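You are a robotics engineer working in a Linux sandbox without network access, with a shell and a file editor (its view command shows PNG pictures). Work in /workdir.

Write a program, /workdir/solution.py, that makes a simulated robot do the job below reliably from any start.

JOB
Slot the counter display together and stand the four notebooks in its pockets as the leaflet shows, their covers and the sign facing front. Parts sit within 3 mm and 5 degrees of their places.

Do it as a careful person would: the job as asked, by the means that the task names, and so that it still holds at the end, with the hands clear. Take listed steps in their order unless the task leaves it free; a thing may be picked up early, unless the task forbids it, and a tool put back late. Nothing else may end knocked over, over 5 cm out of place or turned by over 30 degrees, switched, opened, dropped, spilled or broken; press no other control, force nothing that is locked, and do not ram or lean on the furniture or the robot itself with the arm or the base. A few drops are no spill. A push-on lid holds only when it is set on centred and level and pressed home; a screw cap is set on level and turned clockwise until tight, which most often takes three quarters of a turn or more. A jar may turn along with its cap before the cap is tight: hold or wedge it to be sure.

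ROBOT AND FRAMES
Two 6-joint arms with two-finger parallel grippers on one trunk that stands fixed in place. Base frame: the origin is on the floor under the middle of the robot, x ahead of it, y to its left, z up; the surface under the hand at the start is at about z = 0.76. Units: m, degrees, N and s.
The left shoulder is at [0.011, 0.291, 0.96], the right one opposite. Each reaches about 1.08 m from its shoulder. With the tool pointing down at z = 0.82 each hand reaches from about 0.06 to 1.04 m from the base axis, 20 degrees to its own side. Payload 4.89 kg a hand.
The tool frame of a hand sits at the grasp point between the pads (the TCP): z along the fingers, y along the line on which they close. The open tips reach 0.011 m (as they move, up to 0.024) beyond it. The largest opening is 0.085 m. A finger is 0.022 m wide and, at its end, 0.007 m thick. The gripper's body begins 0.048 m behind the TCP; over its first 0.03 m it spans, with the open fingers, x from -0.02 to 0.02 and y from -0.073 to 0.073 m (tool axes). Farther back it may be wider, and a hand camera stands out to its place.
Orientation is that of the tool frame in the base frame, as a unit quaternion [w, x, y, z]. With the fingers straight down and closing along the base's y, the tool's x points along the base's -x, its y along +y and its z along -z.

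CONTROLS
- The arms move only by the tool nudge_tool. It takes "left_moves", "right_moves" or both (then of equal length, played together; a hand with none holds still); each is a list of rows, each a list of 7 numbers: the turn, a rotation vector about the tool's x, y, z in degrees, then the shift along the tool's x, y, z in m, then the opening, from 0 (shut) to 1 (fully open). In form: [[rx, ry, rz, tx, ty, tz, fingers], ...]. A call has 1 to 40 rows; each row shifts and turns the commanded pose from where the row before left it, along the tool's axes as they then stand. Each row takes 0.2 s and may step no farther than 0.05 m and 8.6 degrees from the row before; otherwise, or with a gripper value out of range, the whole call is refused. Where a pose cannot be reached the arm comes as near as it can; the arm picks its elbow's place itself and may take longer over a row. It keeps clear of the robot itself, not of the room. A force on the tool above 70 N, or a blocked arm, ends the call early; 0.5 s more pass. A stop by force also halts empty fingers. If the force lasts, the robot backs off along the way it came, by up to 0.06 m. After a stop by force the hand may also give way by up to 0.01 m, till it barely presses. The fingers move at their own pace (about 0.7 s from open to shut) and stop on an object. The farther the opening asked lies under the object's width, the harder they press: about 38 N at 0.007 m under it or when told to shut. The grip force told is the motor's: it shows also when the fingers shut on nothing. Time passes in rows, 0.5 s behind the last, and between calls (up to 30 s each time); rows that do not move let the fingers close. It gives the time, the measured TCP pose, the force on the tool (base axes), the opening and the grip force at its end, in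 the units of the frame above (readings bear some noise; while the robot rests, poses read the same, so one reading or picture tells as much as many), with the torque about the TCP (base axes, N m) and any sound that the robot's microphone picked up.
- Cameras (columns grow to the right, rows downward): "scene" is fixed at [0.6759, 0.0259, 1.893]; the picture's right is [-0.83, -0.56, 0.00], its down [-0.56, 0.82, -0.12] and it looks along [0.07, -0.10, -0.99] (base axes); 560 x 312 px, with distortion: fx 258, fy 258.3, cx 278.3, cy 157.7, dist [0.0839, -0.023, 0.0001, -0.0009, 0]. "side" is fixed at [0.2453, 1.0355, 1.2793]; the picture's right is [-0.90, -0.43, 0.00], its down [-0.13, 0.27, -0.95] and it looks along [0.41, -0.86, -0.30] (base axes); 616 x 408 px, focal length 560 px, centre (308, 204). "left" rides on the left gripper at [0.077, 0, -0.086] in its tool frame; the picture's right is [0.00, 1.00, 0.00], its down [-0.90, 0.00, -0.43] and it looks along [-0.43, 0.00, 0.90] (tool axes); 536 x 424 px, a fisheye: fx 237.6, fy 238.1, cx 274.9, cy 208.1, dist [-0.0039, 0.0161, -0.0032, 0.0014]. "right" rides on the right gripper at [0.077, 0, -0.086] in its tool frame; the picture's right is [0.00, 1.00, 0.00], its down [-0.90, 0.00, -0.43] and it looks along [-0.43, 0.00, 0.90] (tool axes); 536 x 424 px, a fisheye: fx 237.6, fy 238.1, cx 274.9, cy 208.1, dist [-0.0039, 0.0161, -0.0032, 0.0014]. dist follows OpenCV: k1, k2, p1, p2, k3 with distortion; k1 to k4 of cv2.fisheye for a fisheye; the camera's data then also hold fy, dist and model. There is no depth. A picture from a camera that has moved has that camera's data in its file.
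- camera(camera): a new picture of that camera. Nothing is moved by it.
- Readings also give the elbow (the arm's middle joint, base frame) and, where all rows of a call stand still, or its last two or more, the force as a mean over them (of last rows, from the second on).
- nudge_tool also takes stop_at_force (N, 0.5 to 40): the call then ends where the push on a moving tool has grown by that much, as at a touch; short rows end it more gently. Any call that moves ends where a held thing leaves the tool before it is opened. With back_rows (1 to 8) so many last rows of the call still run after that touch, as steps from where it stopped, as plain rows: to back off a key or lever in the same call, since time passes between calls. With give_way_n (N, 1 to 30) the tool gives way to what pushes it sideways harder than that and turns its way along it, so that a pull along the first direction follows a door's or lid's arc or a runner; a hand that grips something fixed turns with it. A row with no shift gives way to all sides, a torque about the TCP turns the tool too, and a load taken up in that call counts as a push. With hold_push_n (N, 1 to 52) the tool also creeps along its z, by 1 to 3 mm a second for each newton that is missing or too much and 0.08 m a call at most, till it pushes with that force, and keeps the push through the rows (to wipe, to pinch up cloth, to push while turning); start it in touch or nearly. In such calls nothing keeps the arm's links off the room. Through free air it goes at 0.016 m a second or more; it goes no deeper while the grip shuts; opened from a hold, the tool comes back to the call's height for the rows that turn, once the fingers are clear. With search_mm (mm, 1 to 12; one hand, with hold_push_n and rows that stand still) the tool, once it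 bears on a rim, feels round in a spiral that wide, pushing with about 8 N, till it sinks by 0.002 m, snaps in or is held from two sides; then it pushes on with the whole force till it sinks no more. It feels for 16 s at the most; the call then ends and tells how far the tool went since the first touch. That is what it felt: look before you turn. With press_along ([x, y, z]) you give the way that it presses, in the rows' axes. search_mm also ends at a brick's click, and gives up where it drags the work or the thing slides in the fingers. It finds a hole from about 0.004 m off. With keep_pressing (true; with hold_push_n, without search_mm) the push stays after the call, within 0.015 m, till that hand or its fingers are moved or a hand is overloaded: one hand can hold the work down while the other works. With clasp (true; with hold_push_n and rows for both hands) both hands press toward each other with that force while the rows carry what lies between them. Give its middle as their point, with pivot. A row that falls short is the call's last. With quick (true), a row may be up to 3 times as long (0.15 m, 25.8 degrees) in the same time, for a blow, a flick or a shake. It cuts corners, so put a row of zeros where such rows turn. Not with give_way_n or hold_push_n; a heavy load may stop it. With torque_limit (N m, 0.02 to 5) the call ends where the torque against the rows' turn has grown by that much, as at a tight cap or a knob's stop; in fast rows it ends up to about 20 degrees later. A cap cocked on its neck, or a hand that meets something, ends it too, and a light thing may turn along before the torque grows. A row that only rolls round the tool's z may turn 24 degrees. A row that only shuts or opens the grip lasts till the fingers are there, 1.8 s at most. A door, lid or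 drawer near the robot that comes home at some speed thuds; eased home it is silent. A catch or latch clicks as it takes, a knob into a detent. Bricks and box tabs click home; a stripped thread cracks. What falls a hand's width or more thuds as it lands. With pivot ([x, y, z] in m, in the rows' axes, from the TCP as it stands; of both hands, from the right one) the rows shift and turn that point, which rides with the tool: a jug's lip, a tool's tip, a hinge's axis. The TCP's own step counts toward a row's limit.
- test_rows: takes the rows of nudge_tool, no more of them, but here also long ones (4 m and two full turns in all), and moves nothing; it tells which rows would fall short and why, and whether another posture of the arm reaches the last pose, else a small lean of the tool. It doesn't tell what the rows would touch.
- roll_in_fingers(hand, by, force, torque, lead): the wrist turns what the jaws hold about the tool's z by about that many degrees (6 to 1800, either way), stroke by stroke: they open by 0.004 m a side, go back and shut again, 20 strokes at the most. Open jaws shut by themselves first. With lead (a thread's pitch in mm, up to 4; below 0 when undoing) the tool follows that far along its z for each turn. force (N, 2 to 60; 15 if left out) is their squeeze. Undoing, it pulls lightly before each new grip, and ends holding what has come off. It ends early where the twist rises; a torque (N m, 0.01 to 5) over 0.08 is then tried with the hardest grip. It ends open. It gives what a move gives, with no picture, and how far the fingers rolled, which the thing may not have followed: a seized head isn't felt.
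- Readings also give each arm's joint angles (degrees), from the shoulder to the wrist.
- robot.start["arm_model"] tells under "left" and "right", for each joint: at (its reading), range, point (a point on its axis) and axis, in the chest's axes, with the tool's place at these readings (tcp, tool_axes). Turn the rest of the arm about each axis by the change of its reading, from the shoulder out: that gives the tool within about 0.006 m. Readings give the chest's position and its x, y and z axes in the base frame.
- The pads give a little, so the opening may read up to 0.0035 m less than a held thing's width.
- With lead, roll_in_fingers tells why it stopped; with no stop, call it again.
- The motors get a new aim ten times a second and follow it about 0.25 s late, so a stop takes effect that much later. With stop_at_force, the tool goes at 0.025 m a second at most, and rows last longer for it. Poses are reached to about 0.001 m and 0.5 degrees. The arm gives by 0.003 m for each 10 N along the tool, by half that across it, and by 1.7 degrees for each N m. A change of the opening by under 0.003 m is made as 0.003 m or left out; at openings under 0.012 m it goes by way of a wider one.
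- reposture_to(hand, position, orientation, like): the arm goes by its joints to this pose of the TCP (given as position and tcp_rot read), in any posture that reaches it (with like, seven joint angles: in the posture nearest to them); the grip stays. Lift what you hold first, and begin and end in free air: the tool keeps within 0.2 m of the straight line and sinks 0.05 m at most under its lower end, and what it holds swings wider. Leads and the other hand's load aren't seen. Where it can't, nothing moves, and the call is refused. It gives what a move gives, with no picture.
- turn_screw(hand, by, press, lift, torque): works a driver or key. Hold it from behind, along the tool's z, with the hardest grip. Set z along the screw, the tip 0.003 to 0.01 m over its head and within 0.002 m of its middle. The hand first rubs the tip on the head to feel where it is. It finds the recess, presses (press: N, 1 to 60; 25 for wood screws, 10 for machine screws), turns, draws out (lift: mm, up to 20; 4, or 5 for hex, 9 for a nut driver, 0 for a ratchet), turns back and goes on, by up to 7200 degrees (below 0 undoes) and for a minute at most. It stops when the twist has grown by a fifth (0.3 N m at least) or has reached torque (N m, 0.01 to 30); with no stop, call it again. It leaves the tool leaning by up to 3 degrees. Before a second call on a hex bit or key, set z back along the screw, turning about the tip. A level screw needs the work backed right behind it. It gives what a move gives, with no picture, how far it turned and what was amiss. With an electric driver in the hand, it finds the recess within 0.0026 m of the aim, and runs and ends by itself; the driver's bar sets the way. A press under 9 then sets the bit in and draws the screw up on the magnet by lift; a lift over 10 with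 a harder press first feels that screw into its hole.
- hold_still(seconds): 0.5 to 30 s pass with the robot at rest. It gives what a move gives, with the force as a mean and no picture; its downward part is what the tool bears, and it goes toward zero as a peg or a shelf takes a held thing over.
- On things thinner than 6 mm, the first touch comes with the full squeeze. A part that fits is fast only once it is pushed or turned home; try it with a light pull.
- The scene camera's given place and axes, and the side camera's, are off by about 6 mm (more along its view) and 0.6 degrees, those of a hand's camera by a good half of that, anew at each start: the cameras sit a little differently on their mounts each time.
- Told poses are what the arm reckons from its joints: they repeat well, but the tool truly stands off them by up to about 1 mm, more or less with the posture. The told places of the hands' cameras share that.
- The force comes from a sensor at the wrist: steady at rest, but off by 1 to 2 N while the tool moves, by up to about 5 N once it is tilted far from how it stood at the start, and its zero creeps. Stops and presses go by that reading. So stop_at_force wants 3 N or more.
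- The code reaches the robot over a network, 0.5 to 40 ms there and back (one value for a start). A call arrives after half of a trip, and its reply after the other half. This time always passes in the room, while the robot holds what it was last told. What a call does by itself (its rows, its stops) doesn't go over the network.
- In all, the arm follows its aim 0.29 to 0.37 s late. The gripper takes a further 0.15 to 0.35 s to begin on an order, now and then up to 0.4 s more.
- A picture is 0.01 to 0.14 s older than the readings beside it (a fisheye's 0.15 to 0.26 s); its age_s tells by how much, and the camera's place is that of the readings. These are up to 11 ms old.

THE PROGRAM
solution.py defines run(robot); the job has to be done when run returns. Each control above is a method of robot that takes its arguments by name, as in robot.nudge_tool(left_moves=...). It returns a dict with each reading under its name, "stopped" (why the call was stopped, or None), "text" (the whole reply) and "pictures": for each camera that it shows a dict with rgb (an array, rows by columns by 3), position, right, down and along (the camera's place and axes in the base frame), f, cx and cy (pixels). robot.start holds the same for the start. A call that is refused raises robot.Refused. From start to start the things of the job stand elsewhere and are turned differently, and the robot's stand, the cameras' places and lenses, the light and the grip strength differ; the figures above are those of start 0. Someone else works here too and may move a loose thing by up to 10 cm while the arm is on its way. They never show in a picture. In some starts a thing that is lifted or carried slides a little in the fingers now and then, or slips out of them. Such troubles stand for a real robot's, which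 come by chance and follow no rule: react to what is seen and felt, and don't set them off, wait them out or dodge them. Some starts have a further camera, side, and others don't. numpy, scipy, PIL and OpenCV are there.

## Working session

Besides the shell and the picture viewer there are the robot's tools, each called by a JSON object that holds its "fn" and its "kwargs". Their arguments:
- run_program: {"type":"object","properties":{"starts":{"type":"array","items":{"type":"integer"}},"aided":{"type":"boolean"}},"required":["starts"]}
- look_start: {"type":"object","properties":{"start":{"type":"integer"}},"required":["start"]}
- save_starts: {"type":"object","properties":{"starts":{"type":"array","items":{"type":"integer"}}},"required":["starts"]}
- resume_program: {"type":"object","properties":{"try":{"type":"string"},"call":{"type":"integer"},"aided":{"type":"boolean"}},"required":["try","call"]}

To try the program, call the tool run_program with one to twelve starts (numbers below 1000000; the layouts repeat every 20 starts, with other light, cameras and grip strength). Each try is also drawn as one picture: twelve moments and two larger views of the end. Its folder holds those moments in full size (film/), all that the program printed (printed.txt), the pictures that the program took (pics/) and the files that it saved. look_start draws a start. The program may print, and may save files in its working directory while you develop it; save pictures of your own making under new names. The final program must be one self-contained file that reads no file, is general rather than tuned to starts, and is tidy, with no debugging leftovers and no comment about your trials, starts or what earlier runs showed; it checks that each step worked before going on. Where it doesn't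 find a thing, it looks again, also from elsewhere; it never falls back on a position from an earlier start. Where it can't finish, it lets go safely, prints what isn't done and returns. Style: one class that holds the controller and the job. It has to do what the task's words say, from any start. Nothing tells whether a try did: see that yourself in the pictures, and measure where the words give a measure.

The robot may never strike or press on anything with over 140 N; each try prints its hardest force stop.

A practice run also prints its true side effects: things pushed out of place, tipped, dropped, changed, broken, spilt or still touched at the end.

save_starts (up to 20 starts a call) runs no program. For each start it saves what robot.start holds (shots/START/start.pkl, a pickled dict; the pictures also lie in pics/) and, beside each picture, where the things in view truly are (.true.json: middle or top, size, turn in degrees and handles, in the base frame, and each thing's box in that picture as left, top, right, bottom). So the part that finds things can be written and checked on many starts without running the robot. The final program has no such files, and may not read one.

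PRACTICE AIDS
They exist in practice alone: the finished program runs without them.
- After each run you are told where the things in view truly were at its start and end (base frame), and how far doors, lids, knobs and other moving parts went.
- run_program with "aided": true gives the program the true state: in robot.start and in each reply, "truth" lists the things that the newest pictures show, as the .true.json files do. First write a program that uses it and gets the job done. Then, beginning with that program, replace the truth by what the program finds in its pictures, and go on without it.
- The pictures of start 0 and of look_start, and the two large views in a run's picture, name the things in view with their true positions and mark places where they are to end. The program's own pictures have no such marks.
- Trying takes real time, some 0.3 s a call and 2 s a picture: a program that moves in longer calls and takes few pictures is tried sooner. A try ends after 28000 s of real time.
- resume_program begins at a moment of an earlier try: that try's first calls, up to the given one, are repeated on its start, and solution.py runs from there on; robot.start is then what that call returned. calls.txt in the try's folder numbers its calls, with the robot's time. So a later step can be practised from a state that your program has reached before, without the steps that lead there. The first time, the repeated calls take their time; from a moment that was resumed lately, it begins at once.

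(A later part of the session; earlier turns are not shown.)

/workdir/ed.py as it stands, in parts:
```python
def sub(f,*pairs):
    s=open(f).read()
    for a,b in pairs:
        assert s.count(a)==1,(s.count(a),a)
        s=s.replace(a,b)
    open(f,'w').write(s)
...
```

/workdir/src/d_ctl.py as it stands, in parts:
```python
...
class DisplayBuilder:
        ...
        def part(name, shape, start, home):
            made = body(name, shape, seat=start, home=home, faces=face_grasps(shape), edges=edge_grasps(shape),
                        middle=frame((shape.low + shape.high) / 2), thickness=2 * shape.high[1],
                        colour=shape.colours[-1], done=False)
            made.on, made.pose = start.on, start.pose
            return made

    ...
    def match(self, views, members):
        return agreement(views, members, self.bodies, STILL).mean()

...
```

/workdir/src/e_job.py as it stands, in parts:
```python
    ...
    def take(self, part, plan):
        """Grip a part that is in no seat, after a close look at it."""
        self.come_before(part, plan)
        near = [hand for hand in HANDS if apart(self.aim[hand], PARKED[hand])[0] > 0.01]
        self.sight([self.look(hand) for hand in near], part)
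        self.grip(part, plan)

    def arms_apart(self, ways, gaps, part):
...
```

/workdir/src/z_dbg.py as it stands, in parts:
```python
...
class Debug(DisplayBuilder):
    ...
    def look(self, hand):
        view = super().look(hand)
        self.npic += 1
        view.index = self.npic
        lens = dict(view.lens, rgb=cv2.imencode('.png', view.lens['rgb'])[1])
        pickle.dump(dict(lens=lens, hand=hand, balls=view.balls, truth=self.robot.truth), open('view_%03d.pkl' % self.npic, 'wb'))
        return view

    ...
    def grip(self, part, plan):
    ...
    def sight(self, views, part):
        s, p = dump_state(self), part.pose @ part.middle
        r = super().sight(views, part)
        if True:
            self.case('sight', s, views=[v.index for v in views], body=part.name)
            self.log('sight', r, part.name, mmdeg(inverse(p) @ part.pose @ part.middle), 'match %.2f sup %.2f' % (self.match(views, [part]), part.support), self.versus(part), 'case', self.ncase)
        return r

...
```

```bash
cd /workdir && cat src/d_ctl.py | sed -n 1,330p
```

```text
# ---------------------------------------------------------------- the controller and the job

CAMERA_AIM = unit(np.array([-0.3, 0.0, 0.95]))
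LEAST_ROOM = 8.4 * MM
FAIR_MATCH = 0.45
GOOD_MATCH = 0.55
DETOUR_COST = 0.6
HAND_OVER_COST = 5
ATTEMPTS = 6
SAG = 0.025
LIFT = 0.11
TIPPED = 78
HEAVIEST_PART = 2.8
IN_PLANE = np.array([1, 0, 1, 0, 1, 0])
AIM_GAINS = np.repeat((0.6, 0.3), 3)
PARKED = {hand: shift(0.45, 0.36 * SIDE[hand], 1.12) @ DOWN for hand in HANDS}
STEEP_LOOKS = (("right", 0, 15), ("right", 80, -15), ("left", -80, -15), ("left", 0, -25))
LOW_LOOKS = (("right", 45, -35), ("right", 120, -35), ("left", -120, -35), ("left", -45, -35))
NoWay = LookupError


class DisplayBuilder:
    """Drives both arms and builds the display. A step that fails raises RuntimeError."""

    def __init__(self, robot):
        self.robot = robot
        self.reading = robot.start
        self.troubles = (RuntimeError, NoWay, robot.Refused)
        chest = frame(robot.start["chest position"], np.array(robot.start["chest axes"]).T)
        self.arms = {hand: arm_geometry(robot.start["arm_model"][hand], chest) for hand in HANDS}
        self.aim = {hand: self.tool(hand) for hand in HANDS}
        self.opening = {hand: FULL_GAP for hand in HANDS}
        self.held = {hand: None for hand in HANDS}
        self.mounts = {hand: Record(pose=np.eye(4), on=None) for hand in HANDS}
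        self.cameras = {hand: inverse(self.tool(hand)) @ camera_pose(robot.start["pictures"][hand])
                        for hand in HANDS}
        self.poor_views = []
        self.chance = np.random.default_rng(0)
        self.table = TABLE
        self.bodies = []
        self.build_kit()

    def build_kit(self):
        """The base, the racks, and the parts with their seats in the racks and in the display.

        A seat has the part's pose in it, the height at which the part enters it, the play that
        the part has there, and whether its mouth has to be felt for. A snug seat also has the
        part's corners to press on: one for any hand, or one for the left and one for the right."""
        def body(name, shape, **more):
            return Record(name=name, shape=shape, on=None, pose=np.eye(4), support=0.0, **more)

        def seat(on, pose, mouth, play, narrow=False, corners=()):
            return Record(on=on, pose=pose, mouth=mouth * MM, hover=(mouth + 20) * MM + SAG, play=play,
                          narrow=narrow,
                          corners=[Record(place=shift(x * MM, 0, z * MM), outward=way) for x, z, way in corners])

        def rack(name, heading, half_width, half_length, height, rows, half_gap):
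            made = body(name, rack_shape(half_width, half_length, height, rows, half_gap), heading=heading)
            made.seats = [seat(made, shift(0, y * MM, RACK_FLOOR * MM), height - RACK_FLOOR,
                               spread((1.5, 0.3, 0.2), (1.2, 0.1, 0.2)), narrow=True) for y in rows]
            return made

        def part(name, shape, start, home):
            made = body(name, shape, seat=start, home=home, faces=face_grasps(shape), edges=edge_grasps(shape),
                        middle=frame((shape.low + shape.high) / 2), thickness=2 * shape.high[1],
                        colour=shape.colours[-1], done=False)
            made.on, made.pose = start.on, start.pose
            return made

        self.base = base = body("base", base_shape(), heading=0)
        self.leaflet = body("leaflet", leaflet_shape(), heading=0)
        self.racks = [rack("panel rack", -90, 85, 99, 30, (-75, -25, 25, 75), 2.5),
                      rack("notebook rack", -90, 50, 99, 43, (-75, -25, 25, 75), 4),
                      rack("cheek rack", 0, 33, 64, 26, (-40, 0, 40), 2.5)]
        panel_seats, notebook_seats, cheek_seats = (made.seats for made in self.racks)
        cheek, across, close = cheek_shape(), turn("z", -90), spread(0.3, (0.7, 0.2, 0.2))
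        cheeks = [part(name + " cheek", cheek, start,
                       seat(base, shift(0, y * MM, (BASE_TOP - TAB) * MM), TAB, close, narrow=True,
                            corners=[(14.4, 96, -1)]))
                  for name, start, y in zip(("left", "middle", "right"), cheek_seats[::-1], CHEEK_PLACES)]
        panels = [part(name, panel_shape(name), start,
                       seat(base, shift(CHEEK_SLOTS[name][0] * MM, 0, BASE_TOP * MM) @ across, mouth, close,
                            corners=[(112 * way, PANEL_HEIGHTS[name], way) for way in (-1, 1)]))
                  for name, start, mouth in zip(PANEL_HEIGHTS, panel_seats, (47, 59, 71, 80))]
        notebooks = {colour: part(colour + " notebook", notebook_shape(colour), start,
                                  seat(base, frame(np.array(POCKETS[colour]) * MM) @ across, mouth,
                                       spread((1.5, 1.5, 0.3), (2, 0.3, 1))))
                     for colour, start, mouth in zip(("green", "purple", "red", "orange"), notebook_seats,
                                                     (80, 75, 80, 75))}
        self.panels, self.notebooks = panels[:3], [notebooks[colour] for colour in POCKETS]
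        self.parts = cheeks + self.panels + self.notebooks + panels[3:]

    # ------------------------------------------------------------ readings

    def tool(self, hand):
        axes = Rotation.from_quat(np.roll(self.reading[hand + "_tcp_rot"], -1)).as_matrix()
        return frame(self.reading[hand + "_position"], axes)

    def joints(self, hand):
        return np.array(self.reading[hand + "_joint angles"])[self.arms[hand].used] * DEG

    def gap(self, hand):
        return float(np.clip(self.reading[hand + "_finger_gap"], 0, FULL_GAP))

    def force(self, hand):
        return np.array(self.reading[hand + "_ft_force"])

    def besides(self, part):
        return [body for body in self.bodies if body is not part]

    def missing(self):
        """The parts that have left the fingers and have not been found again."""
        return [part for part in self.parts if all(part is not body for body in self.bodies)]

    def holding(self):
        return next((hand for hand in HANDS if self.held[hand]), None)

    def robot_balls(self, hand, tool=None, gap=None):
        """Balls of an arm and its hand, as they stand or with the tool at another pose."""
        arm = self.arms[hand]
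        joints = self.joints(hand)[None] if tool is None else solve_joints(arm, tool[None])[0]
        tool = self.tool(hand) if tool is None else tool
        balls = gripper_balls(round(self.gap(hand), 3) if gap is None else gap)
        return np.concatenate([placed(tool, balls), forward(arm, joints)[1][0]])

    def in_the_way(self, hand, tool, gap):
        """The balls of the robot that may hide things from a hand's camera."""
        own = gripper_balls(round(gap, 3))
        own = placed(tool, own[own[:, 0] < 0.05])
        return np.concatenate([own + (0, 0, 0, MM), self.robot_balls(OTHER[hand]) + (0, 0, 0, 2 * MM)])

    def look(self, hand):
        picture = self.robot.camera(camera=hand)["pictures"][hand]
        return make_view(picture, self.mounts[hand], self.in_the_way(hand, self.tool(hand), self.gap(hand)))

    def imagine(self, hand, tool):
        """The view, without a picture, that an open hand would have from a pose."""
        return Record(lens=self.robot.start["pictures"][hand], told=tool @ self.cameras[hand],
                      mount=self.mounts[hand], slack=np.eye(4), balls=self.in_the_way(hand, tool, FULL_GAP))

    # ------------------------------------------------------------ motion

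    def rows(self, hand, poses):
        """Rows that take a hand through poses. Shifts count in tenths of a mm; the rest is carried on."""
        rows, reached, opening = [], self.aim[hand], min(1.0, self.opening[hand] / FULL_GAP)
        for pose in poses:
            step = to_step(inverse(reached) @ pose)
            step[:3] = step[:3].round(4)
            reached = reached @ to_pose(step)
            rows.append([float(value) for value in (*step[3:] / DEG, *step[:3], opening)])
        return rows

    def follow(self, hand, goal, at_rest):
        """Keep track of the robot's commanded pose, from which rows count, and of the held part."""
        stopped, tool = self.reading["stopped"], self.tool(hand)
        if stopped and "row's line" in stopped:
            way = unit(goal[:3, 3] - self.aim[hand][:3, 3])
            goal = frame(goal[:3, 3] + way * (way @ (tool - goal)[:3, 3]), goal[:3, :3])
        elif stopped:
            goal = tool
        elif at_rest:
            error = to_step(inverse(goal) @ tool)
            goal = goal @ to_pose(error * np.where(np.abs(error) > spread(2, 0.8), 1, AIM_GAINS))
        self.aim[hand] = goal
        if self.held[hand]:
            self.held[hand].part.pose = tool @ self.held[hand].pose

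    def send(self, paths, **options):
        """Move each hand through its poses, one row each; give the reason if the robot stopped early."""
        count = max(map(len, paths.values()))
        for first in range(0, count, 40):
            pieces = {hand: poses[first:first + 40] for hand, poses in paths.items()}
            moves = {hand + "_moves": self.rows(hand, poses) for hand, poses in pieces.items()}
            self.reading = self.robot.nudge_tool(**moves, **options)
            for hand, poses in pieces.items():
                self.follow(hand, poses[-1], first + 40 >= count)
            if self.reading["stopped"]:
                break
        return self.reading["stopped"]

    def lines(self, goals, step=0.02, rest=2, **options):
        """Move each hand straight to its goal."""
        distance, angle = np.max([apart(self.aim[hand], goal) for hand, goal in goals.items()], 0)
        count = int(np.ceil(max(distance / step, angle / 5, 1e-6)))
        shares = np.minimum(1, np.arange(1, count + rest + 1) / count)
        return self.send({hand: [between(self.aim[hand], goal, share) for share in shares]
                          for hand, goal in goals.items()}, **options)

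    def line(self, hand, goal, step=0.02, rest=2, **options):
        return self.lines({hand: goal}, step, rest, **options)

    def set_fingers(self, hand, opening):
        if abs(opening - self.opening[hand]) > MM:
            self.opening[hand] = opening
            self.send({hand: [self.aim[hand]] * 3})

    def clearances(self, hand, joints, gap, other, ignore=None):
        """For each set of joint angles, the distances from an arm to each body, the table, and the
        other arm's balls. A load counts too, with room to sag, unless it is the body to ignore.
        A missing part is given a wide berth, as it may still stand where it came down."""
        tools, links = forward(self.arms[hand], joints)
        balls, hold = [placed(tools, gripper_balls(gap)), links], self.held[hand]
        if hold and hold.part is not ignore:
            load, ignore = placed(tools @ hold.pose, plate_balls(hold.part.shape, 2 * MM)), hold.part
            balls += [load, load[:, ::2] - (0, 0, SAG, 0)]
        balls = np.concatenate(balls, 1)
        return np.stack([body_clearance(balls, body) for body in self.besides(ignore)]
                        + [body_clearance(balls, part, 0.1) - 0.04 for part in self.missing()]
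                        + [(balls[..., 2] - balls[..., 3]).min(1) - self.table, ball_clearance(balls, other) / 2], 1)

    def route(self, hand, goal, gap):
        """Joint angles of the corners of a free way from where the hand is to the goal.

        The way keeps a margin from everything, which may shrink toward an end that is tight."""
        arm, other = self.arms[hand], self.robot_balls(OTHER[hand])
        poses = np.array([self.aim[hand], goal])
        ends = solve_joints(arm, poses)[0]
        at_ends = self.clearances(hand, ends, gap, other)
        at_ends -= 0.2 * np.abs(at_ends) + MM

        def free(joints):
            away = cdist(forward(arm, joints)[0][:, :3, 3], poses[:, :3, 3])
            needed = np.minimum(0.02, (at_ends + 0.08 * away[..., None]).min(1))
            return np.all(self.clearances(hand, joints, gap, other) >= needed, 1)

        def free_between(first, last):
            line = np.linspace(first, last, 2 + int(np.linalg.norm((first - last) * LEVERS) / 0.008))
            return free(line[len(line) // 8::4]).all() and free(line).all()

        def samples(count=60, chance=self.chance):
            for size in (0.5, 0.8, 1, 0.3) * 4:
                share = np.clip(chance.uniform(-0.5, 1.5, (count, 1)), 0, 1)
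                tools = forward(arm, ends[0] + share * (ends[1] - ends[0]))[0]
                ways = chance.normal((-0.04, 0, 0.1), (0.1, 0.14, 0.07), (count, 3))
                tools[:, :3, 3] += size * ways * (chance.random((count, 3)) < (0.5, 0.5, 0.9))
                turns = size * chance.normal(0, 0.3, (count, 3)) * (chance.random((count, 1)) < 0.3)
                joints, ease = solve_joints(arm, tools @ to_pose(np.c_[0 * turns, turns]))
                yield from joints[(ease > 8) & free(joints)]

        way = list(ends) if free_between(*ends) else find_way(*ends, samples(), free_between)
        if way is None:
            raise NoWay(f"the {hand} hand finds no free way")
        return way

    def travel(self, hand, goal, opening=None, **options):
        """Move round obstacles to a pose, slowing at the corners.

        The fingers open on the way, but they close only at its end."""
        opening = self.opening[hand] if opening is None else opening
        pace = 0.025 if self.held[hand] else 0.036
        if self.missing():
            options["stop_at_force"] = 12
        for _ in range(3):
            distance, angle = apart(self.aim[hand], goal)
            if distance < 0.5 * MM and angle < 0.2:
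                break
            corners = self.route(hand, goal, round(max(self.gap(hand), opening), 3))
            poses = []
            for first, last in zip(corners, corners[1:]):
                fine = forward(self.arms[hand], np.linspace(first, last, 9))[0]
                distance, angle = np.max(list(map(apart, fine[:-1], fine[1:])), 0) * 8
                count = int(max(distance / pace, angle / 6)) + 4
                speeds = np.minimum(3, np.minimum(np.arange(count) + 0.5, count - 0.5 - np.arange(count)))
                shares = np.cumsum(speeds)[:, None] / speeds.sum()
                poses += list(forward(self.arms[hand], first + shares * (last - first))[0])
            self.opening[hand] = max(opening, self.opening[hand])
            stopped = self.send({hand: poses + [goal] * 3}, **options)
            self.check_hold(hand)
            if stopped:
                raise RuntimeError(f"the {hand} hand was stopped on its way: {stopped}")
        if apart(self.aim[hand], goal)[0] > 5 * MM:
            raise NoWay(f"the {hand} hand does not reach its goal")
        self.set_fingers(hand, opening)

    def park(self, hand):
        """Take a hand aside; if it is boxed in, the other one makes room first."""
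        try:
            self.travel(hand, PARKED[hand])
        except NoWay:
            self.travel(OTHER[hand], PARKED[OTHER[hand]])
            self.travel(hand, PARKED[hand])

    def bears_on(self, hand, width):
        """Whether the shut fingers stand as far apart as a thing of that width keeps them."""
        return abs(self.gap(hand) - width) < (2.5 if width < 0.01 else 4.5) * MM

    def check_hold(self, hand):
        hold = self.held[hand]
        if hold and self.gap(hand) < hold.width and not self.bears_on(hand, hold.width):
            self.held[hand] = None
            self.bodies = self.besides(hold.part)
            raise RuntimeError(f"the {hold.part.name} left the fingers")

    # ------------------------------------------------------------ looking

    def viewpoints(self, hand, target, cost, others):
        """Free tool poses whose camera looks at the target, the cheapest first.

        cost is given the tool poses, the directions from the target to the camera, and the
        camera's distances. Places near a view that has just proved poor come late."""
        yaw, lean, side, distance = lattice(around(120, 15), np.arange(-60, 31, 10), around(45, 15),
                                            (0.19, 0.23, 0.28, 0.34)).T
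        axes = Rotation.from_euler("ZYX", np.c_[yaw, lean, side], degrees=True).as_matrix()
        tools = np.tile(np.eye(4), (len(axes), 1, 1))
        tools[:, :3, :3] = axes @ DOWN[:3, :3]
        outward = -tools[:, :3, :3] @ CAMERA_AIM
        eyes = target + outward * distance[:, None]
        tools[:, :3, 3] = eyes - tools[:, :3, :3] @ self.cameras[hand][:3, 3]
        joints, ease = solve_joints(self.arms[hand], tools)
        costs = (cost(tools, outward, distance) + np.maximum(0, 30 - ease) / 60
                 + np.maximum(0, 65 * DEG - joints[:, 3]))
        for view in self.poor_views:
            costs += np.linalg.norm(eyes - view.told[:3, 3], axis=1) < 0.08
        for index in np.argsort(costs):
            if ease[index] > 15 and self.clearances(hand, joints[index][None], FULL_GAP, others).min() > 0.025:
                yield tools[index]

    def go_to_first(self, hand, poses):
        """Go, with open fingers, to the first of the poses that the hand finds a way to."""
        for pose in islice(poses, 6):
            try:
                return self.travel(hand, pose, FULL_GAP)
            except NoWay:
                continue
            except RuntimeError:
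                self.poor_views.append(self.imagine(hand, pose))
                raise
        raise NoWay(f"the {hand} hand finds no place to look from")
```

```bash
cd /workdir && cat src/d_ctl.py | sed -n 331,620p
```

```text
    def look_at(self, hand, target, wish, distance):
        """Take a picture of a point, with the tool turned about as wished."""
        def cost(tools, _, distances):
            return turned(tools, wish) + 4 * np.abs(distances - distance)

        self.go_to_first(hand, self.viewpoints(hand, target, cost, self.robot_balls(OTHER[hand])))
        return self.look(hand)

    def find(self, views, body, near=None):
        """Search the table for the base or a rack with its parts; give how well it matches."""
        members = family(body, self.bodies)
        others = [other for other in self.bodies if all(other is not member for member in members)]
        spots = lattice(np.arange(0.45, 1.11, 0.015), np.arange(-0.7, 0.71, 0.015))
        if near is not None:
            spots = spots[np.linalg.norm(spots - near[:2], axis=1) < 0.2]
        for other in others:
            probes = np.insert(spots, 2, TABLE + 4 * MM, 1)
            local = carry(inverse(other.pose), probes)
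            spots = spots[np.min([solid_distance(block, local) for block in other.shape.solids], 0) > 0.015]
        points = np.concatenate([carry(inverse(body.pose) @ m.pose, m.shape.skin[:, 0]) for m in members])
        colours = np.concatenate([m.shape.colours for m in members])
        pick = np.nonzero(~np.isin(colours, ("white", "any")) & (points[:, 2] > 10 * MM))[0]
        pick = np.random.default_rng(0).permutation(pick)[:120]
        poses = np.tile(turn("z", body.heading), (len(spots), 1, 1))
        poses[:, :3, 3] = np.insert(spots, 2, TABLE, 1)
        rough = sum(look_up(view, view.tints, [view.names.index(c) for c in colours[pick]],
                            points[pick], poses).mean(1) for view in views)
        trials = []
        count, yaws = (10, around(28, 4)) if body is self.leaflet else (3, around(60, 12))
        for _ in range(count):
            centre = spots[rough.argmax()]
            rough = np.where(np.linalg.norm(spots - centre, axis=1) < 0.08, -1, rough)
            for yaw in yaws:
                relocate(body, shift(*centre, self.table) @ turn("z", body.heading + yaw), self.bodies)
                steps = lattice(around(0.048, 0.008), around(0.048, 0.008), [0], [0], [0], [0])
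                trials.append((search(views, body, self.bodies, steps, coarse=True), body.pose))
        results = []
        for _, pose in sorted(trials, key=lambda trial: -trial[0])[:5]:
            relocate(body, pose, self.bodies)
            self.shuffle(views, body, 0.012, 9, coarse=True)
            results.append((self.shuffle(views, body, 0.004, 3), body.pose))
        score, pose = max(results, key=lambda result: result[0])
        relocate(body, pose, self.bodies)
        return score

    def shuffle(self, views, body, reach, angle, coarse=False):
        """Search about the present place of a thing that stands on the table."""
        steps = lattice(around(reach, reach / 3), around(reach, reach / 3), [0], [0], [0],
                        around(angle, angle / 3) * DEG)
        return search(views, body, self.bodies, steps, coarse=coarse)

    def freedoms(self, body):
        """How far a thing on the table, and each part in it, may be from where it is expected."""
        heading = np.arctan2(body.pose[1, 0], body.pose[0, 0]) / DEG
        level = shift(*body.pose[:2, 3], self.table) @ turn("z", heading)
        return ([(body, spread((5, 5, 1), (0.15, 0.15, 3)), level)]
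                + [(part, part.seat.play, part.seat.pose) for part in family(body, self.bodies)[1:]])

    def match(self, views, members):
        return agreement(views, members, self.bodies, STILL).mean()

    def fit(self, views, holder, free, reaches):
        """Fit a holder and its parts to the edges; a part that does not fit may be leaning."""
        members = family(holder, self.bodies)
        refine(views, members, self.bodies, free, reaches)
        doubtful = [part for part in members[1:] if part.support < 0.5 and part.shape.high[2] > 0.1]
        for part in doubtful:
            part.pose = holder.pose @ part.seat.pose
            search(views, part, self.bodies, leans(3 * part.seat.play[3] / DEG), shift(z=0.01))
        if doubtful:
            refine(views, members, self.bodies, free, reaches)

    def locate(self, views, body):
        """Bring the place of the base or a rack up to date; tell whether the views show it."""
        members = family(body, self.bodies)
        before = [member.pose for member in members]
        for effort in range(3):
            if effort == 1:
                self.shuffle(views, body, 0.012, 6, coarse=True)
            elif effort == 2:
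                self.find(views, body, near=body.pose[:3, 3])
            self.shuffle(views, body, 0.003, 0.9)
            self.fit(views, body, self.freedoms(body), (3, 2, 1.5, 1.5))
            if self.match(views, members) > GOOD_MATCH:
                return True
            for member, pose in zip(members, before):
                member.pose = pose
        return False

    def survey(self):
        """Find the base and the racks from above, from further places if need be."""
        for hand in HANDS:
            start = self.aim[hand]
            self.line(hand, frame(np.r_[start[:2, 3], max(1.15, start[2, 3])], start[:3, :3]), 0.03, 0)
        missing = [self.base] + self.racks
        for x, y, lean in ((0.58, 0.24, -10), (0.65, 0.4, 0), (0.5, 0.15, -20)):
            for hand in HANDS:
                self.line(hand, shift(x, y * SIDE[hand], 1.15) @ turn("y", lean) @ DOWN, 0.03, 4)
            views = [self.look(hand) for hand in HANDS]
            for body in list(missing):
                members = family(body, self.parts)
                self.bodies += members
                if self.find(views, body) > FAIR_MATCH:
                    missing = [other for other in missing if other is not body]
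                else:
                    del self.bodies[-len(members):]
            if not missing:
                return views
        raise RuntimeError("not found: " + ", ".join(body.name for body in missing))

    def calibrate(self, hand):
        """Work out how the camera sits on the hand from several views of the base."""
        base, mount, views = self.base, self.mounts[hand], []
        side = SIDE[hand]
        for yaw, lean, tilt in ((0, 0, 0), (0, -35, 0), (-70 * side, -10, 0), (-20 * side, 0, -30 * side),
                                (0, 10, 20 * side), (60 * side, 0, 0)):
            wish = turn("z", yaw) @ turn("y", lean) @ turn("x", tilt) @ DOWN
            views.append(self.look_at(hand, carry(base.pose, (0, 0, BASE_TOP * MM)), wish, 0.22))
        self.shuffle(views, base, 0.009, 2, coarse=True)
        level = frame(np.r_[base.pose[:2, 3], TABLE], base.pose[:3, :3])
        free = [(mount, spread(4, 0.4), np.eye(4)), (base, spread((10, 10, 2), (0.1, 0.1, 2)), level)]
        refine(views, [base], self.bodies, free, (8, 6, 4, 3))
        free += [(view, spread(0.3, 0.05), np.eye(4)) for view in views]
        refine(views, [base], self.bodies, free, (2, 1.5, 1.5))
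        if base.support < 0.5:
            mount.pose = np.eye(4)
            self.find(views[-1:], base, near=base.pose[:3, 3])
            raise RuntimeError(f"the {hand} camera does not see the base clearly")
        self.table = base.pose[2, 3]
        self.park(hand)
        return views

    def fit_stray(self, views, part, play, reaches=(3, 2, 1.5, 1.5), scales=()):
        """Fit a part that is in no seat to the edges, after searches at the scales; give its match."""
        for scale in scales:
            search(views, part, self.bodies, jitter(self.chance, scale * play, 300), part.middle, scale > 0.3)
        refine(views, [part], self.bodies, [(part, play, part.pose)], reaches)
        return self.match(views, [part])

    def least_room(self, part):
        """The least distance from a part to the table and the other things."""
        balls = placed(part.pose, plate_balls(part.shape, 0))
        return min([balls[:, 2].min() - self.table] + [body_clearance(balls, body) for body in self.besides(part)])

    def likelihood(self, views, part):
        """How well a fallen part matches the views, covers what has its colour, and rests on something."""
        others, skin = self.besides(part), part.shape.skin[::1 + len(part.shape.skin) // 200, 0]
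        afloat = np.clip(abs(self.least_room(part)) - 3 * MM, 0, 0.02)
        return (self.match(views, [part]) - 15 * afloat - 120 * crossing(part, others)
                + 0.3 * evidence(views, part, others, carry(part.pose, skin)).mean())

    def shows(self, views, part):
        return agreement(views, [part], self.bodies, STILL).min() > FAIR_MATCH and part.support > FAIR_MATCH

    def rockings(self, views, part, pose, axis):
        """The poses that match best when a plate is rocked about one of its axes and moved across it."""
        steps, results = np.zeros((221, 6)), []
        steps[:, [1, 2 if axis == "x" else 0]] = lattice(around(0.032, 0.004), around(0.024, 0.004))
        for angle in around(72, 6):
            part.pose = pose @ part.middle @ turn(axis, angle) @ inverse(part.middle)
            results.append((search(views, part, self.bodies, steps, part.middle, coarse=True), part.pose))
        return [pose for _, pose in sorted(results, key=lambda result: -result[0])[:3]]

    def spot_under(self, part):
        return np.r_[(part.pose @ part.middle)[:2, 3], self.table]

    def hunt(self, views, part, spot):
        """Search near a spot for a fallen part, which may lie in any way.

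        Tells whether it shows, and gives the spot where it is or is likeliest to be."""
        before, results, self.bodies = part.pose, [], self.besides(part)
        candidates = [*likely_poses(views, part, self.bodies, spot), *outlined_poses(views, part, spot)]
        self.bodies.append(part)

        def consider(pose, play, scales, favour=0.0):
            part.pose = pose
            self.fit_stray(views, part, play, scales=scales)
            score = self.likelihood(views, part) + 0.25 * self.shows(views, part) + favour
            results.append(Record(score=score, pose=part.pose, play=play))
            results.sort(key=lambda result: -result.score)

        for pose, play in candidates:
            consider(pose, play, (1, 0.7, 0.5, 0.3), 0.03 * (play is FLAT_PLAY))
        fall = carry(before, part.shape.skin[:, 0])[:, 2].min() - self.table
        consider(shift(z=-fall) @ before, FREE_PLAY, (3, 2, 1, 0.5, 0.3))
        for seat in (part.seat, part.home):
            consider(seat.on.pose @ seat.pose, FREE_PLAY, (0.5, 0.3))
            part.pose = seat.on.pose @ seat.pose @ shift(z=0.04)
            search(views, part, self.bodies, slides(55, 40, 5, 32, 4), part.middle, coarse=True)
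            slid = part.pose
            consider(slid, FREE_PLAY, (0.5, 0.3))
            consider(slid, np.where(IN_PLANE, FREE_PLAY, seat.play), (0.5, 0.3), 0.05)
            consider(seat.on.pose @ seat.pose, 2 * seat.play, (), 0.07)
        leaders = [next(result.pose for result in results if result.play is play) for play in (FREE_PLAY, FLAT_PLAY)]
        for leader, axis in product(leaders, "xz") if results[0].score < 1.25 else ():
            for pose in self.rockings(views, part, leader, axis):
                consider(pose, FREE_PLAY, (0.5, 0.3))
        best, flipped, outline = results[0], [], part.shape.edges[:, 0]
        centre = frame((outline.min(0) + outline.max(0)) / 2)
        for flip in (np.eye(4), turn("x", 180), turn("y", 180), turn("z", 180)):
            part.pose = best.pose @ centre @ flip @ inverse(centre)
            score = self.fit_stray(views, part, best.play, (4, 3, 2, 1.5)) + print_match(views, part, self.bodies)
            flipped.append((score - apart(before, part.pose)[1] / 3000, part.pose))
        part.pose, part.play = max(flipped, key=lambda result: result[0])[1], best.play
        self.fit_stray(views, part, part.play, (1.5,))
        likelihood, lead = self.likelihood(views, part), self.spot_under(part)
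        if self.shows(views, part) and likelihood > 0.25:
            return True, lead
        part.pose, self.bodies = before, self.besides(part)
        return False, lead if likelihood > 0.45 else spot

    def sight(self, views, part):
        """Bring the place of a part that is in no seat up to date; tell whether the views show it."""
        before, play = part.pose, np.maximum(part.play, spread(1, 0.3))
        for scales in ((), (1, 0.7, 0.5, 0.3), (3, 2, 1.5, 1, 0.7, 0.5, 0.3)):
            match = self.fit_stray(views, part, play, (4, 3, 2, 1.5), scales)
            sunk = self.table - carry(part.pose, part.shape.skin[:, 0])[:, 2].min()
            if match > GOOD_MATCH and part.support > 0.5 and sunk < 3.5 * MM:
                return True
            part.pose = before
        return False

    # ------------------------------------------------------------ choosing a grasp

    def stand_off(self, part, grasp):
        """The tool pose, in the part's frame, from which the open fingers slide onto it."""
        skin = carry(inverse(grasp), part.shape.skin[:, 0])
        depth = 0.024 - skin[np.abs(skin[:, 0]) < 0.016, 2].min(initial=0.024)
        return grasp @ shift(z=-depth - 0.012)

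    def sweep(self, part, pose, grasp, rise):
        """Tool poses on the way onto a part at a pose, and up with it."""
        tool, stand_off = pose @ grasp, pose @ self.stand_off(part, grasp)
        return np.array([between(tool, stand_off, share) for share in (0, 0.25, 0.5, 1)]
                        + [shift(z=rise * share) @ tool for share in (0.3, 0.6, 1)])

    def choose_grasp(self, part, grasps, places, hands=HANDS, beside=NOWHERE, fits=None):
        """The hand and the grasp that serve best at all places, each a pose of the part and a rise.

        beside has balls, in the part's frame, that the hand has to keep off; fits is a further test."""
        poses, gap = grasps.poses, grasps.opening
        stations = [station for pose, rise in places for station in (pose, shift(z=rise) @ pose)]
        from_above = np.all([(pose @ poses)[:, 2, 2] < 0.05 for pose, _ in places], 0)
        costs = []
        for hand in hands if len(poses) else ():
            solved = [solve_joints(self.arms[hand], station @ poses) for station in stations]
            ease = np.min([ease for _, ease in solved], 0)
            roll = np.max([np.abs(joints[:, 5]) for joints, _ in solved], 0)
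            cost = grasps.costs + np.maximum(0, 35 - ease) / 25 + 0.03 * roll ** 2
            cost += 0.2 * (SIDE[hand] * (stations[0][1, 3] - stations[-1][1, 3]) < 0)
            costs += list(np.where((ease > 10) & from_above, cost, np.inf))
        order = np.argsort(costs)[:np.isfinite(costs).sum()]
        best = Record(cost=np.inf, hand=None)
        for first in range(0, len(order), 100):
            batch = order[first:first + 100]
            if costs[batch[0]] > best.cost:
                break
            local = placed(poses[batch % len(poses)], gripper_balls(gap))
            room = np.full(len(batch), 8 * MM)
            for pose, _ in places:
                balls = np.concatenate([carry(pose, local[..., :3]), local[..., 3:]], -1)
                room = np.minimum(room, (balls[..., 2] - balls[..., 3]).min(1) - self.table)
                for body in self.besides(part):
                    if np.linalg.norm(body.pose[:2, 3] - pose[:2, 3]) < 0.45:
                        room = np.minimum(room, body_clearance(balls, body, 8 * MM))
            free = room > 3 * MM
            if free.any():
                room[free] = np.minimum(room[free], ball_clearance(local[free], beside, 0.016) / 2)
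            for index, least in zip(batch, room):
                if least > 3 * MM and costs[index] + 60 * (8 * MM - least) < best.cost:
                    hand, grasp = hands[index // len(poses)], poses[index % len(poses)]
                    tools = np.concatenate([self.sweep(part, pose, grasp, rise) for pose, rise in places])
                    joints, ease = solve_joints(self.arms[hand], tools)
                    least = min(least, self.clearances(hand, joints, gap, NOWHERE, part).min())
                    cost = costs[index] + 60 * (8 * MM - least)
                    if least > 3 * MM and ease.min() > 10 and cost < best.cost and (not fits or fits(hand, grasp)):
                        best = Record(cost=cost, hand=hand, grasp=grasp, kind=grasps, final=False)
        return best

    def plan_grasp(self, part, seat, pose=None, **limits):
        """The hand and the grasp that serve best where the part is and, if any does, in the seat too."""
        start = (part.pose if pose is None else pose, part.seat.hover if part.on else LIFT)
        plan = self.choose_grasp(part, part.faces, [start, (seat.on.pose @ seat.pose, seat.hover)], **limits)
        if plan.hand:
            plan.final = True
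        else:
            plan = self.choose_grasp(part, part.faces, [start], **limits)
            plan.cost += HAND_OVER_COST
        return plan
```

```bash
cd /workdir && python3 - <<'E'
from ed import *
sub(E,("""        self.sight([self.look(hand) for hand in near], part)
        self.grip(part, plan)
""","""        views = [self.look(hand) for hand in near]
        if not self.sight(views, part) and self.match(views, [part]) < POOR_MATCH:
            raise RuntimeError(f"the {part.name} is not before the fingers")
        self.grip(part, plan)
"""))
sub(D,("FAIR_MATCH = 0.45\n","POOR_MATCH = 0.3\nFAIR_MATCH = 0.45\n"))
E
cat src/a_geo.py
```

```text
"""Slot the counter display together and stand the four notebooks in its pockets.

The kit is modelled as extruded outlines. The hand cameras are calibrated on the display's
base; racks and parts are found by their colours and measured by their edges. One hand
sets each part while the other watches, and every step is checked in new pictures.
"""
from functools import lru_cache
from itertools import chain, islice, product
from types import SimpleNamespace as Record

import cv2
import numpy as np
from scipy.sparse.csgraph import dijkstra
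from scipy.spatial import KDTree
from scipy.spatial.distance import cdist
from scipy.spatial.transform import Rotation

MM = 0.001
DEG = np.pi / 180
HANDS = ("left", "right")
OTHER = {"left": "right", "right": "left"}
SIDE = {"left": 1, "right": -1}
TABLE = 0.76
FULL_GAP = 0.0853
FINGER_ROOM = 13 * MM
UP = np.array([0.0, 0.0, 1.0])


# ---------------------------------------------------------------- poses

def frame(place=(0, 0, 0), axes=None):
    pose = np.eye(4)
    pose[:3, 3] = place
    if axes is not None:
        pose[:3, :3] = axes
    return pose


def shift(x=0.0, y=0.0, z=0.0):
    return frame((x, y, z))


def turn(axis, degrees):
    return frame(axes=Rotation.from_euler(axis, degrees, degrees=True).as_matrix())


def inverse(pose):
    return np.linalg.inv(pose)


def carry(pose, points):
    """Points moved by a pose, or by each pose of a stack."""
    if pose.ndim == 3:
        return points @ pose[:, :3, :3].transpose(0, 2, 1) + pose[:, None, :3, 3]
    return np.asarray(points) @ pose[:3, :3].T + pose[:3, 3]


def to_pose(step):
    """Pose (or stack of poses) from shifts followed by rotation vectors."""
    step = np.asarray(step, float)
    pose = np.zeros(step.shape[:-1] + (4, 4))
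    pose[..., :3, :3] = Rotation.from_rotvec(step[..., 3:]).as_matrix()
    pose[..., :3, 3] = step[..., :3]
    pose[..., 3, 3] = 1
    return pose


def to_step(pose):
    return np.r_[pose[:3, 3], Rotation.from_matrix(pose[:3, :3]).as_rotvec()]


def apart(first, second):
    """Distance (m) and angle (degrees) between two poses."""
    step = to_step(inverse(first) @ second)
    return np.linalg.norm(step[:3]), np.linalg.norm(step[3:]) / DEG


def turned(poses, pose):
    """Angles (radians) by which each pose of a stack is turned from one pose."""
    return np.arccos(np.clip((np.sum(poses[:, :3, :3] * pose[:3, :3], (1, 2)) - 1) / 2, -1, 1))


def between(first, second, share):
    return first @ to_pose(to_step(inverse(first) @ second) * share)


def unit(vectors):
    return vectors / (np.linalg.norm(vectors, axis=-1, keepdims=True) + 1e-12)


def spread(shifts, turns):
    """Six standard deviations from mm and degrees."""
    return np.r_[np.broadcast_to(shifts, 3) * MM, np.broadcast_to(turns, 3) * DEG]


def lattice(*axes):
    return np.stack(np.meshgrid(*axes, indexing="ij"), -1).reshape(-1, len(axes))


def around(limit, step):
    count = int(round(limit / step))
    return np.arange(-count, count + 1) * step


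def middles(low, high, step):
    count = max(1, int(round((high - low) / step)))
    return low + (np.arange(count) + 0.5) * (high - low) / count


DOWN = frame(axes=np.diag([-1.0, 1.0, -1.0]))
STILL = np.eye(4)[None]


# ---------------------------------------------------------------- shapes

CELL = 0.25 * MM
RIM = 12
SKIN = 5 * MM


def solid(outline, y0, y1):
    """An outline in x and z (counter-clockwise) extruded along y, with its distance field."""
    low, high = outline.min(0), outline.max(0)
    field = None
    if len(outline) > 4:
        size = np.ceil((high - low) / CELL).astype(int) + 2 * RIM + 1
        mask = np.zeros(size[::-1], np.uint8)
        cv2.fillPoly(mask, [np.round((outline - low) / CELL).astype(np.int32) + RIM], 1)
        outside = cv2.distanceTransform(1 - mask, cv2.DIST_L2, 5)
        field = (outside - np.maximum(cv2.distanceTransform(mask, cv2.DIST_L2, 5) - 1, 0)) * CELL
    return Record(low=np.array([low[0], y0, low[1]]), high=np.array([high[0], y1, high[1]]),
                  field=field)


def outline_distance(block, x, z):
    rows, columns = block.field.shape
    column = np.clip((x - block.low[0]) / CELL + RIM + 0.5, 0, columns - 1).astype(int)
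    row = np.clip((z - block.low[2]) / CELL + RIM + 0.5, 0, rows - 1).astype(int)
    return block.field[row, column]


def solid_distance(block, points):
    beyond = np.maximum(block.low - points, points - block.high)
    flat = np.maximum(beyond[..., 0], beyond[..., 2])
    if block.field is not None:
        flat = np.maximum(flat, outline_distance(block, points[..., 0], points[..., 2]))
    corner = np.hypot(np.maximum(beyond[..., 0], 0), np.maximum(beyond[..., 2], 0))
    flat = np.where(flat > 0, np.maximum(flat, corner), flat)
    across = beyond[..., 1]
    return (np.hypot(np.maximum(flat, 0), np.maximum(across, 0))
            + np.minimum(np.maximum(flat, across), 0))


def edge_samples(start, end, normal, other_normal, step=3 * MM):
    """Rows of point, direction and the two faces' normals along one edge."""
    start, end = np.asarray(start, float), np.asarray(end, float)
    length = np.linalg.norm(end - start)
    way = (end - start) / length
    return [[start + way * along, way, normal, other_normal]
            for along in middles(0.5 * MM, length - 0.5 * MM, step)]


def prism(outline_mm, y0_mm, y1_mm, colour, rim_colour=None):
    """A shape: solids, samples along the edges, and coloured samples on the faces."""
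    outline, y0, y1 = np.array(outline_mm, float) * MM, y0_mm * MM, y1_mm * MM
    block = solid(outline, y0, y1)
    block.colour = colour
    corners = np.insert(outline, 1, 0, axis=1)
    ways = unit(np.roll(corners, -1, 0) - corners)
    outward = np.stack([ways[:, 2], ways[:, 1], -ways[:, 0]], 1)
    across = np.array([0.0, 1.0, 0.0])
    edges, skin, colours = [], [], []
    for i, (a, b) in enumerate(zip(corners, np.roll(corners, -1, 0))):
        edges += edge_samples(a + y0 * across, b + y0 * across, outward[i], -across)
        edges += edge_samples(a + y1 * across, b + y1 * across, outward[i], across)
        if outward[i] @ ways[i - 1] > 0.3:
            edges += edge_samples(a + y0 * across, a + y1 * across, outward[i], outward[i - 1])
        for along, y in lattice(middles(0, np.linalg.norm(b - a), SKIN), middles(y0, y1, SKIN)):
            skin.append([a + along * ways[i] + y * across, outward[i]])
            colours.append(rim_colour or colour)
    for x, z in lattice(middles(block.low[0], block.high[0], SKIN),
                        middles(block.low[2], block.high[2], SKIN)):
        if block.field is None or outline_distance(block, x, z) < -MM:
            skin += [[(x, y0, z), -across], [(x, y1, z), across]]
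            colours += [colour, colour]
    return Record(solids=[block], low=block.low, high=block.high, edges=np.array(edges),
                  skin=np.array(skin), colours=np.array(colours), two_tone=rim_colour is not None,
                  prints=[])


def box(x, y, z, colour, rim_colour=None):
    return prism([(x[0], z[0]), (x[1], z[0]), (x[1], z[1]), (x[0], z[1])], *y, colour, rim_colour)


def mark(x, y, z, reach):
    """Points along a pale mark on a face, and beside it on the plain face; z is a polynomial in x."""
    along = middles(*x, 2)
    return MM * np.array([[(at, y, np.polyval(z, at) + aside) for at in along] for aside in (0, -reach, reach)])


def joined(*shapes):
    return Record(solids=[block for shape in shapes for block in shape.solids],
                  low=np.min([shape.low for shape in shapes], 0),
                  high=np.max([shape.high for shape in shapes], 0),
                  edges=np.concatenate([shape.edges for shape in shapes]),
                  skin=np.concatenate([shape.skin for shape in shapes]),
                  colours=np.concatenate([shape.colours for shape in shapes]), two_tone=False)


# ---------------------------------------------------------------- the kit (mm)

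BASE_TOP = 20
RISER_TOP = 50
TAB = 16
HALF_SLOT = 2.3
CHEEK_PLACES = (103, 0, -103)
CHEEK_SLOTS = {"low panel": (-32, 20), "medium panel": (-16, 28), "tall panel": (0, 36),
               "sign": (30, 40)}
PANEL_HEIGHTS = {"low panel": 55, "medium panel": 80, "tall panel": 105, "sign": 225}
# A little ahead of its pocket's middle a notebook has no room to stay leaning.
POCKETS = {"green": (-24.25, -51.5, BASE_TOP), "red": (-24.25, 51.5, BASE_TOP),
           "purple": (-8.25, -51.5, RISER_TOP), "orange": (-8.25, 51.5, RISER_TOP)}
RACK_FLOOR = 8


def base_shape():
    shape = joined(box((-60, 60), (-125, 125), (0, BASE_TOP), "blue"),
                   box((-11.8, -4.2), (14.5, 88.5), (BASE_TOP, RISER_TOP), "wood"),
                   box((-11.8, -4.2), (-88.5, -14.5), (BASE_TOP, RISER_TOP), "wood"))
    slots = []
    for y in CHEEK_PLACES:
        corners = MM * np.array([(-25.3, y - HALF_SLOT, BASE_TOP), (25.3, y - HALF_SLOT, BASE_TOP),
                                 (25.3, y + HALF_SLOT, BASE_TOP), (-25.3, y + HALF_SLOT, BASE_TOP)])
        for a, b in zip(corners, np.roll(corners, -1, 0)):
            slots += edge_samples(a, b, UP, UP)
    shape.edges = np.concatenate([shape.edges[shape.edges[:, 0, 2] > 5 * MM], slots])
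    return shape


def cheek_shape():
    def top(x):
        return min(96, 50 + 0.762 * (x + 46))

    outline = [(-46, TAB), (-25, TAB), (-25, 4), (-22.5, 0), (22.5, 0), (25, 4), (25, TAB),
               (46, TAB), (46, 92), (44, 96)]
    for x, depth in reversed(CHEEK_SLOTS.values()):
        back, front = x + HALF_SLOT, x - HALF_SLOT
        outline += [(back + 2, top(back)), (back, top(back) - 4), (back, TAB + depth),
                    (front, TAB + depth), (front, top(front) - 4), (front - 2, top(front))]
    return prism(outline + [(-44, 50), (-46, 46)], -2, 2, "wood")


def panel_shape(name):
    height, depth = PANEL_HEIGHTS[name], CHEEK_SLOTS[name][1]
    outline = [(-118, 4), (-116, 0)]
    for x in sorted(CHEEK_PLACES):
        left, right = x - HALF_SLOT, x + HALF_SLOT
        outline += [(left - 2, 0), (left, 4), (left, depth), (right, depth), (right, 4),
                    (right + 2, 0)]
    outline += [(116, 0), (118, 4), (118, height - 6), (112, height), (-112, height),
                (-118, height - 6)]
    shape = prism(outline, -2, 2, "blue" if name == "sign" else "white")
    shape.prints = [mark((-90, 10), -2, [198], 22)] if name == "sign" else []
    return shape


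def notebook_shape(colour):
    """A notebook; on the left its covers end within the spiral."""
    shape = box((-47, 47), (-3.5, 3.5), (0, 146), colour, "white")
    spine = [edge_samples((-41.5 * MM, 3.5 * MM * side, 0), (-41.5 * MM, 3.5 * MM * side, 0.146),
                          (0, side, 0), (0, side, 0)) for side in (-1, 1)]
    shape.edges = np.concatenate([shape.edges[shape.edges[:, 0, 0] > -38 * MM], *spine])
    shape.colours[shape.skin[:, 0, 0] < -38 * MM] = "any"
    shape.prints = [mark((-32, 30), -3.5, (-0.002, 0.45, 105), 10), mark((-32, 30), 3.5, (0.002, -0.45, 41), 10),
                    mark((3, 37), -3.5, [16], 10), mark((6, 36), -3.5, [133], 8), mark((-22, 4), 3.5, [121], 16)]
    return shape


def leaflet_shape():
    """The leaning leaflet on its foot; only its face is looked for."""
    shape = prism([(0, 0), (200, 0), (156, 268), (152, 270), (0, 6)], -210, 210, "cream")
    face = np.array([-0.866, 0.0, 0.5])
    shape.edges = shape.edges[(shape.edges[:, 2:] @ face).max(1) > 0.99]
    on_face = np.nonzero(shape.skin[:, 1] @ face > 0.99)[0][::3]
    shape.skin, shape.colours = shape.skin[on_face], shape.colours[on_face]
    return shape


def rack_shape(half_width, half_length, height, seats, half_gap):
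    """A wooden floor with blocks between the seats."""
    walls = [seats[0] - 15] + [y + s * half_gap for y in seats for s in (-1, 1)] + [seats[-1] + 15]
    floor = box((-half_width, half_width), (-half_length, half_length), (0, RACK_FLOOR), "wood")
    return joined(floor, *[box((-half_width, half_width), ends, (RACK_FLOOR, height), "wood")
                           for ends in zip(walls[::2], walls[1::2])])
```

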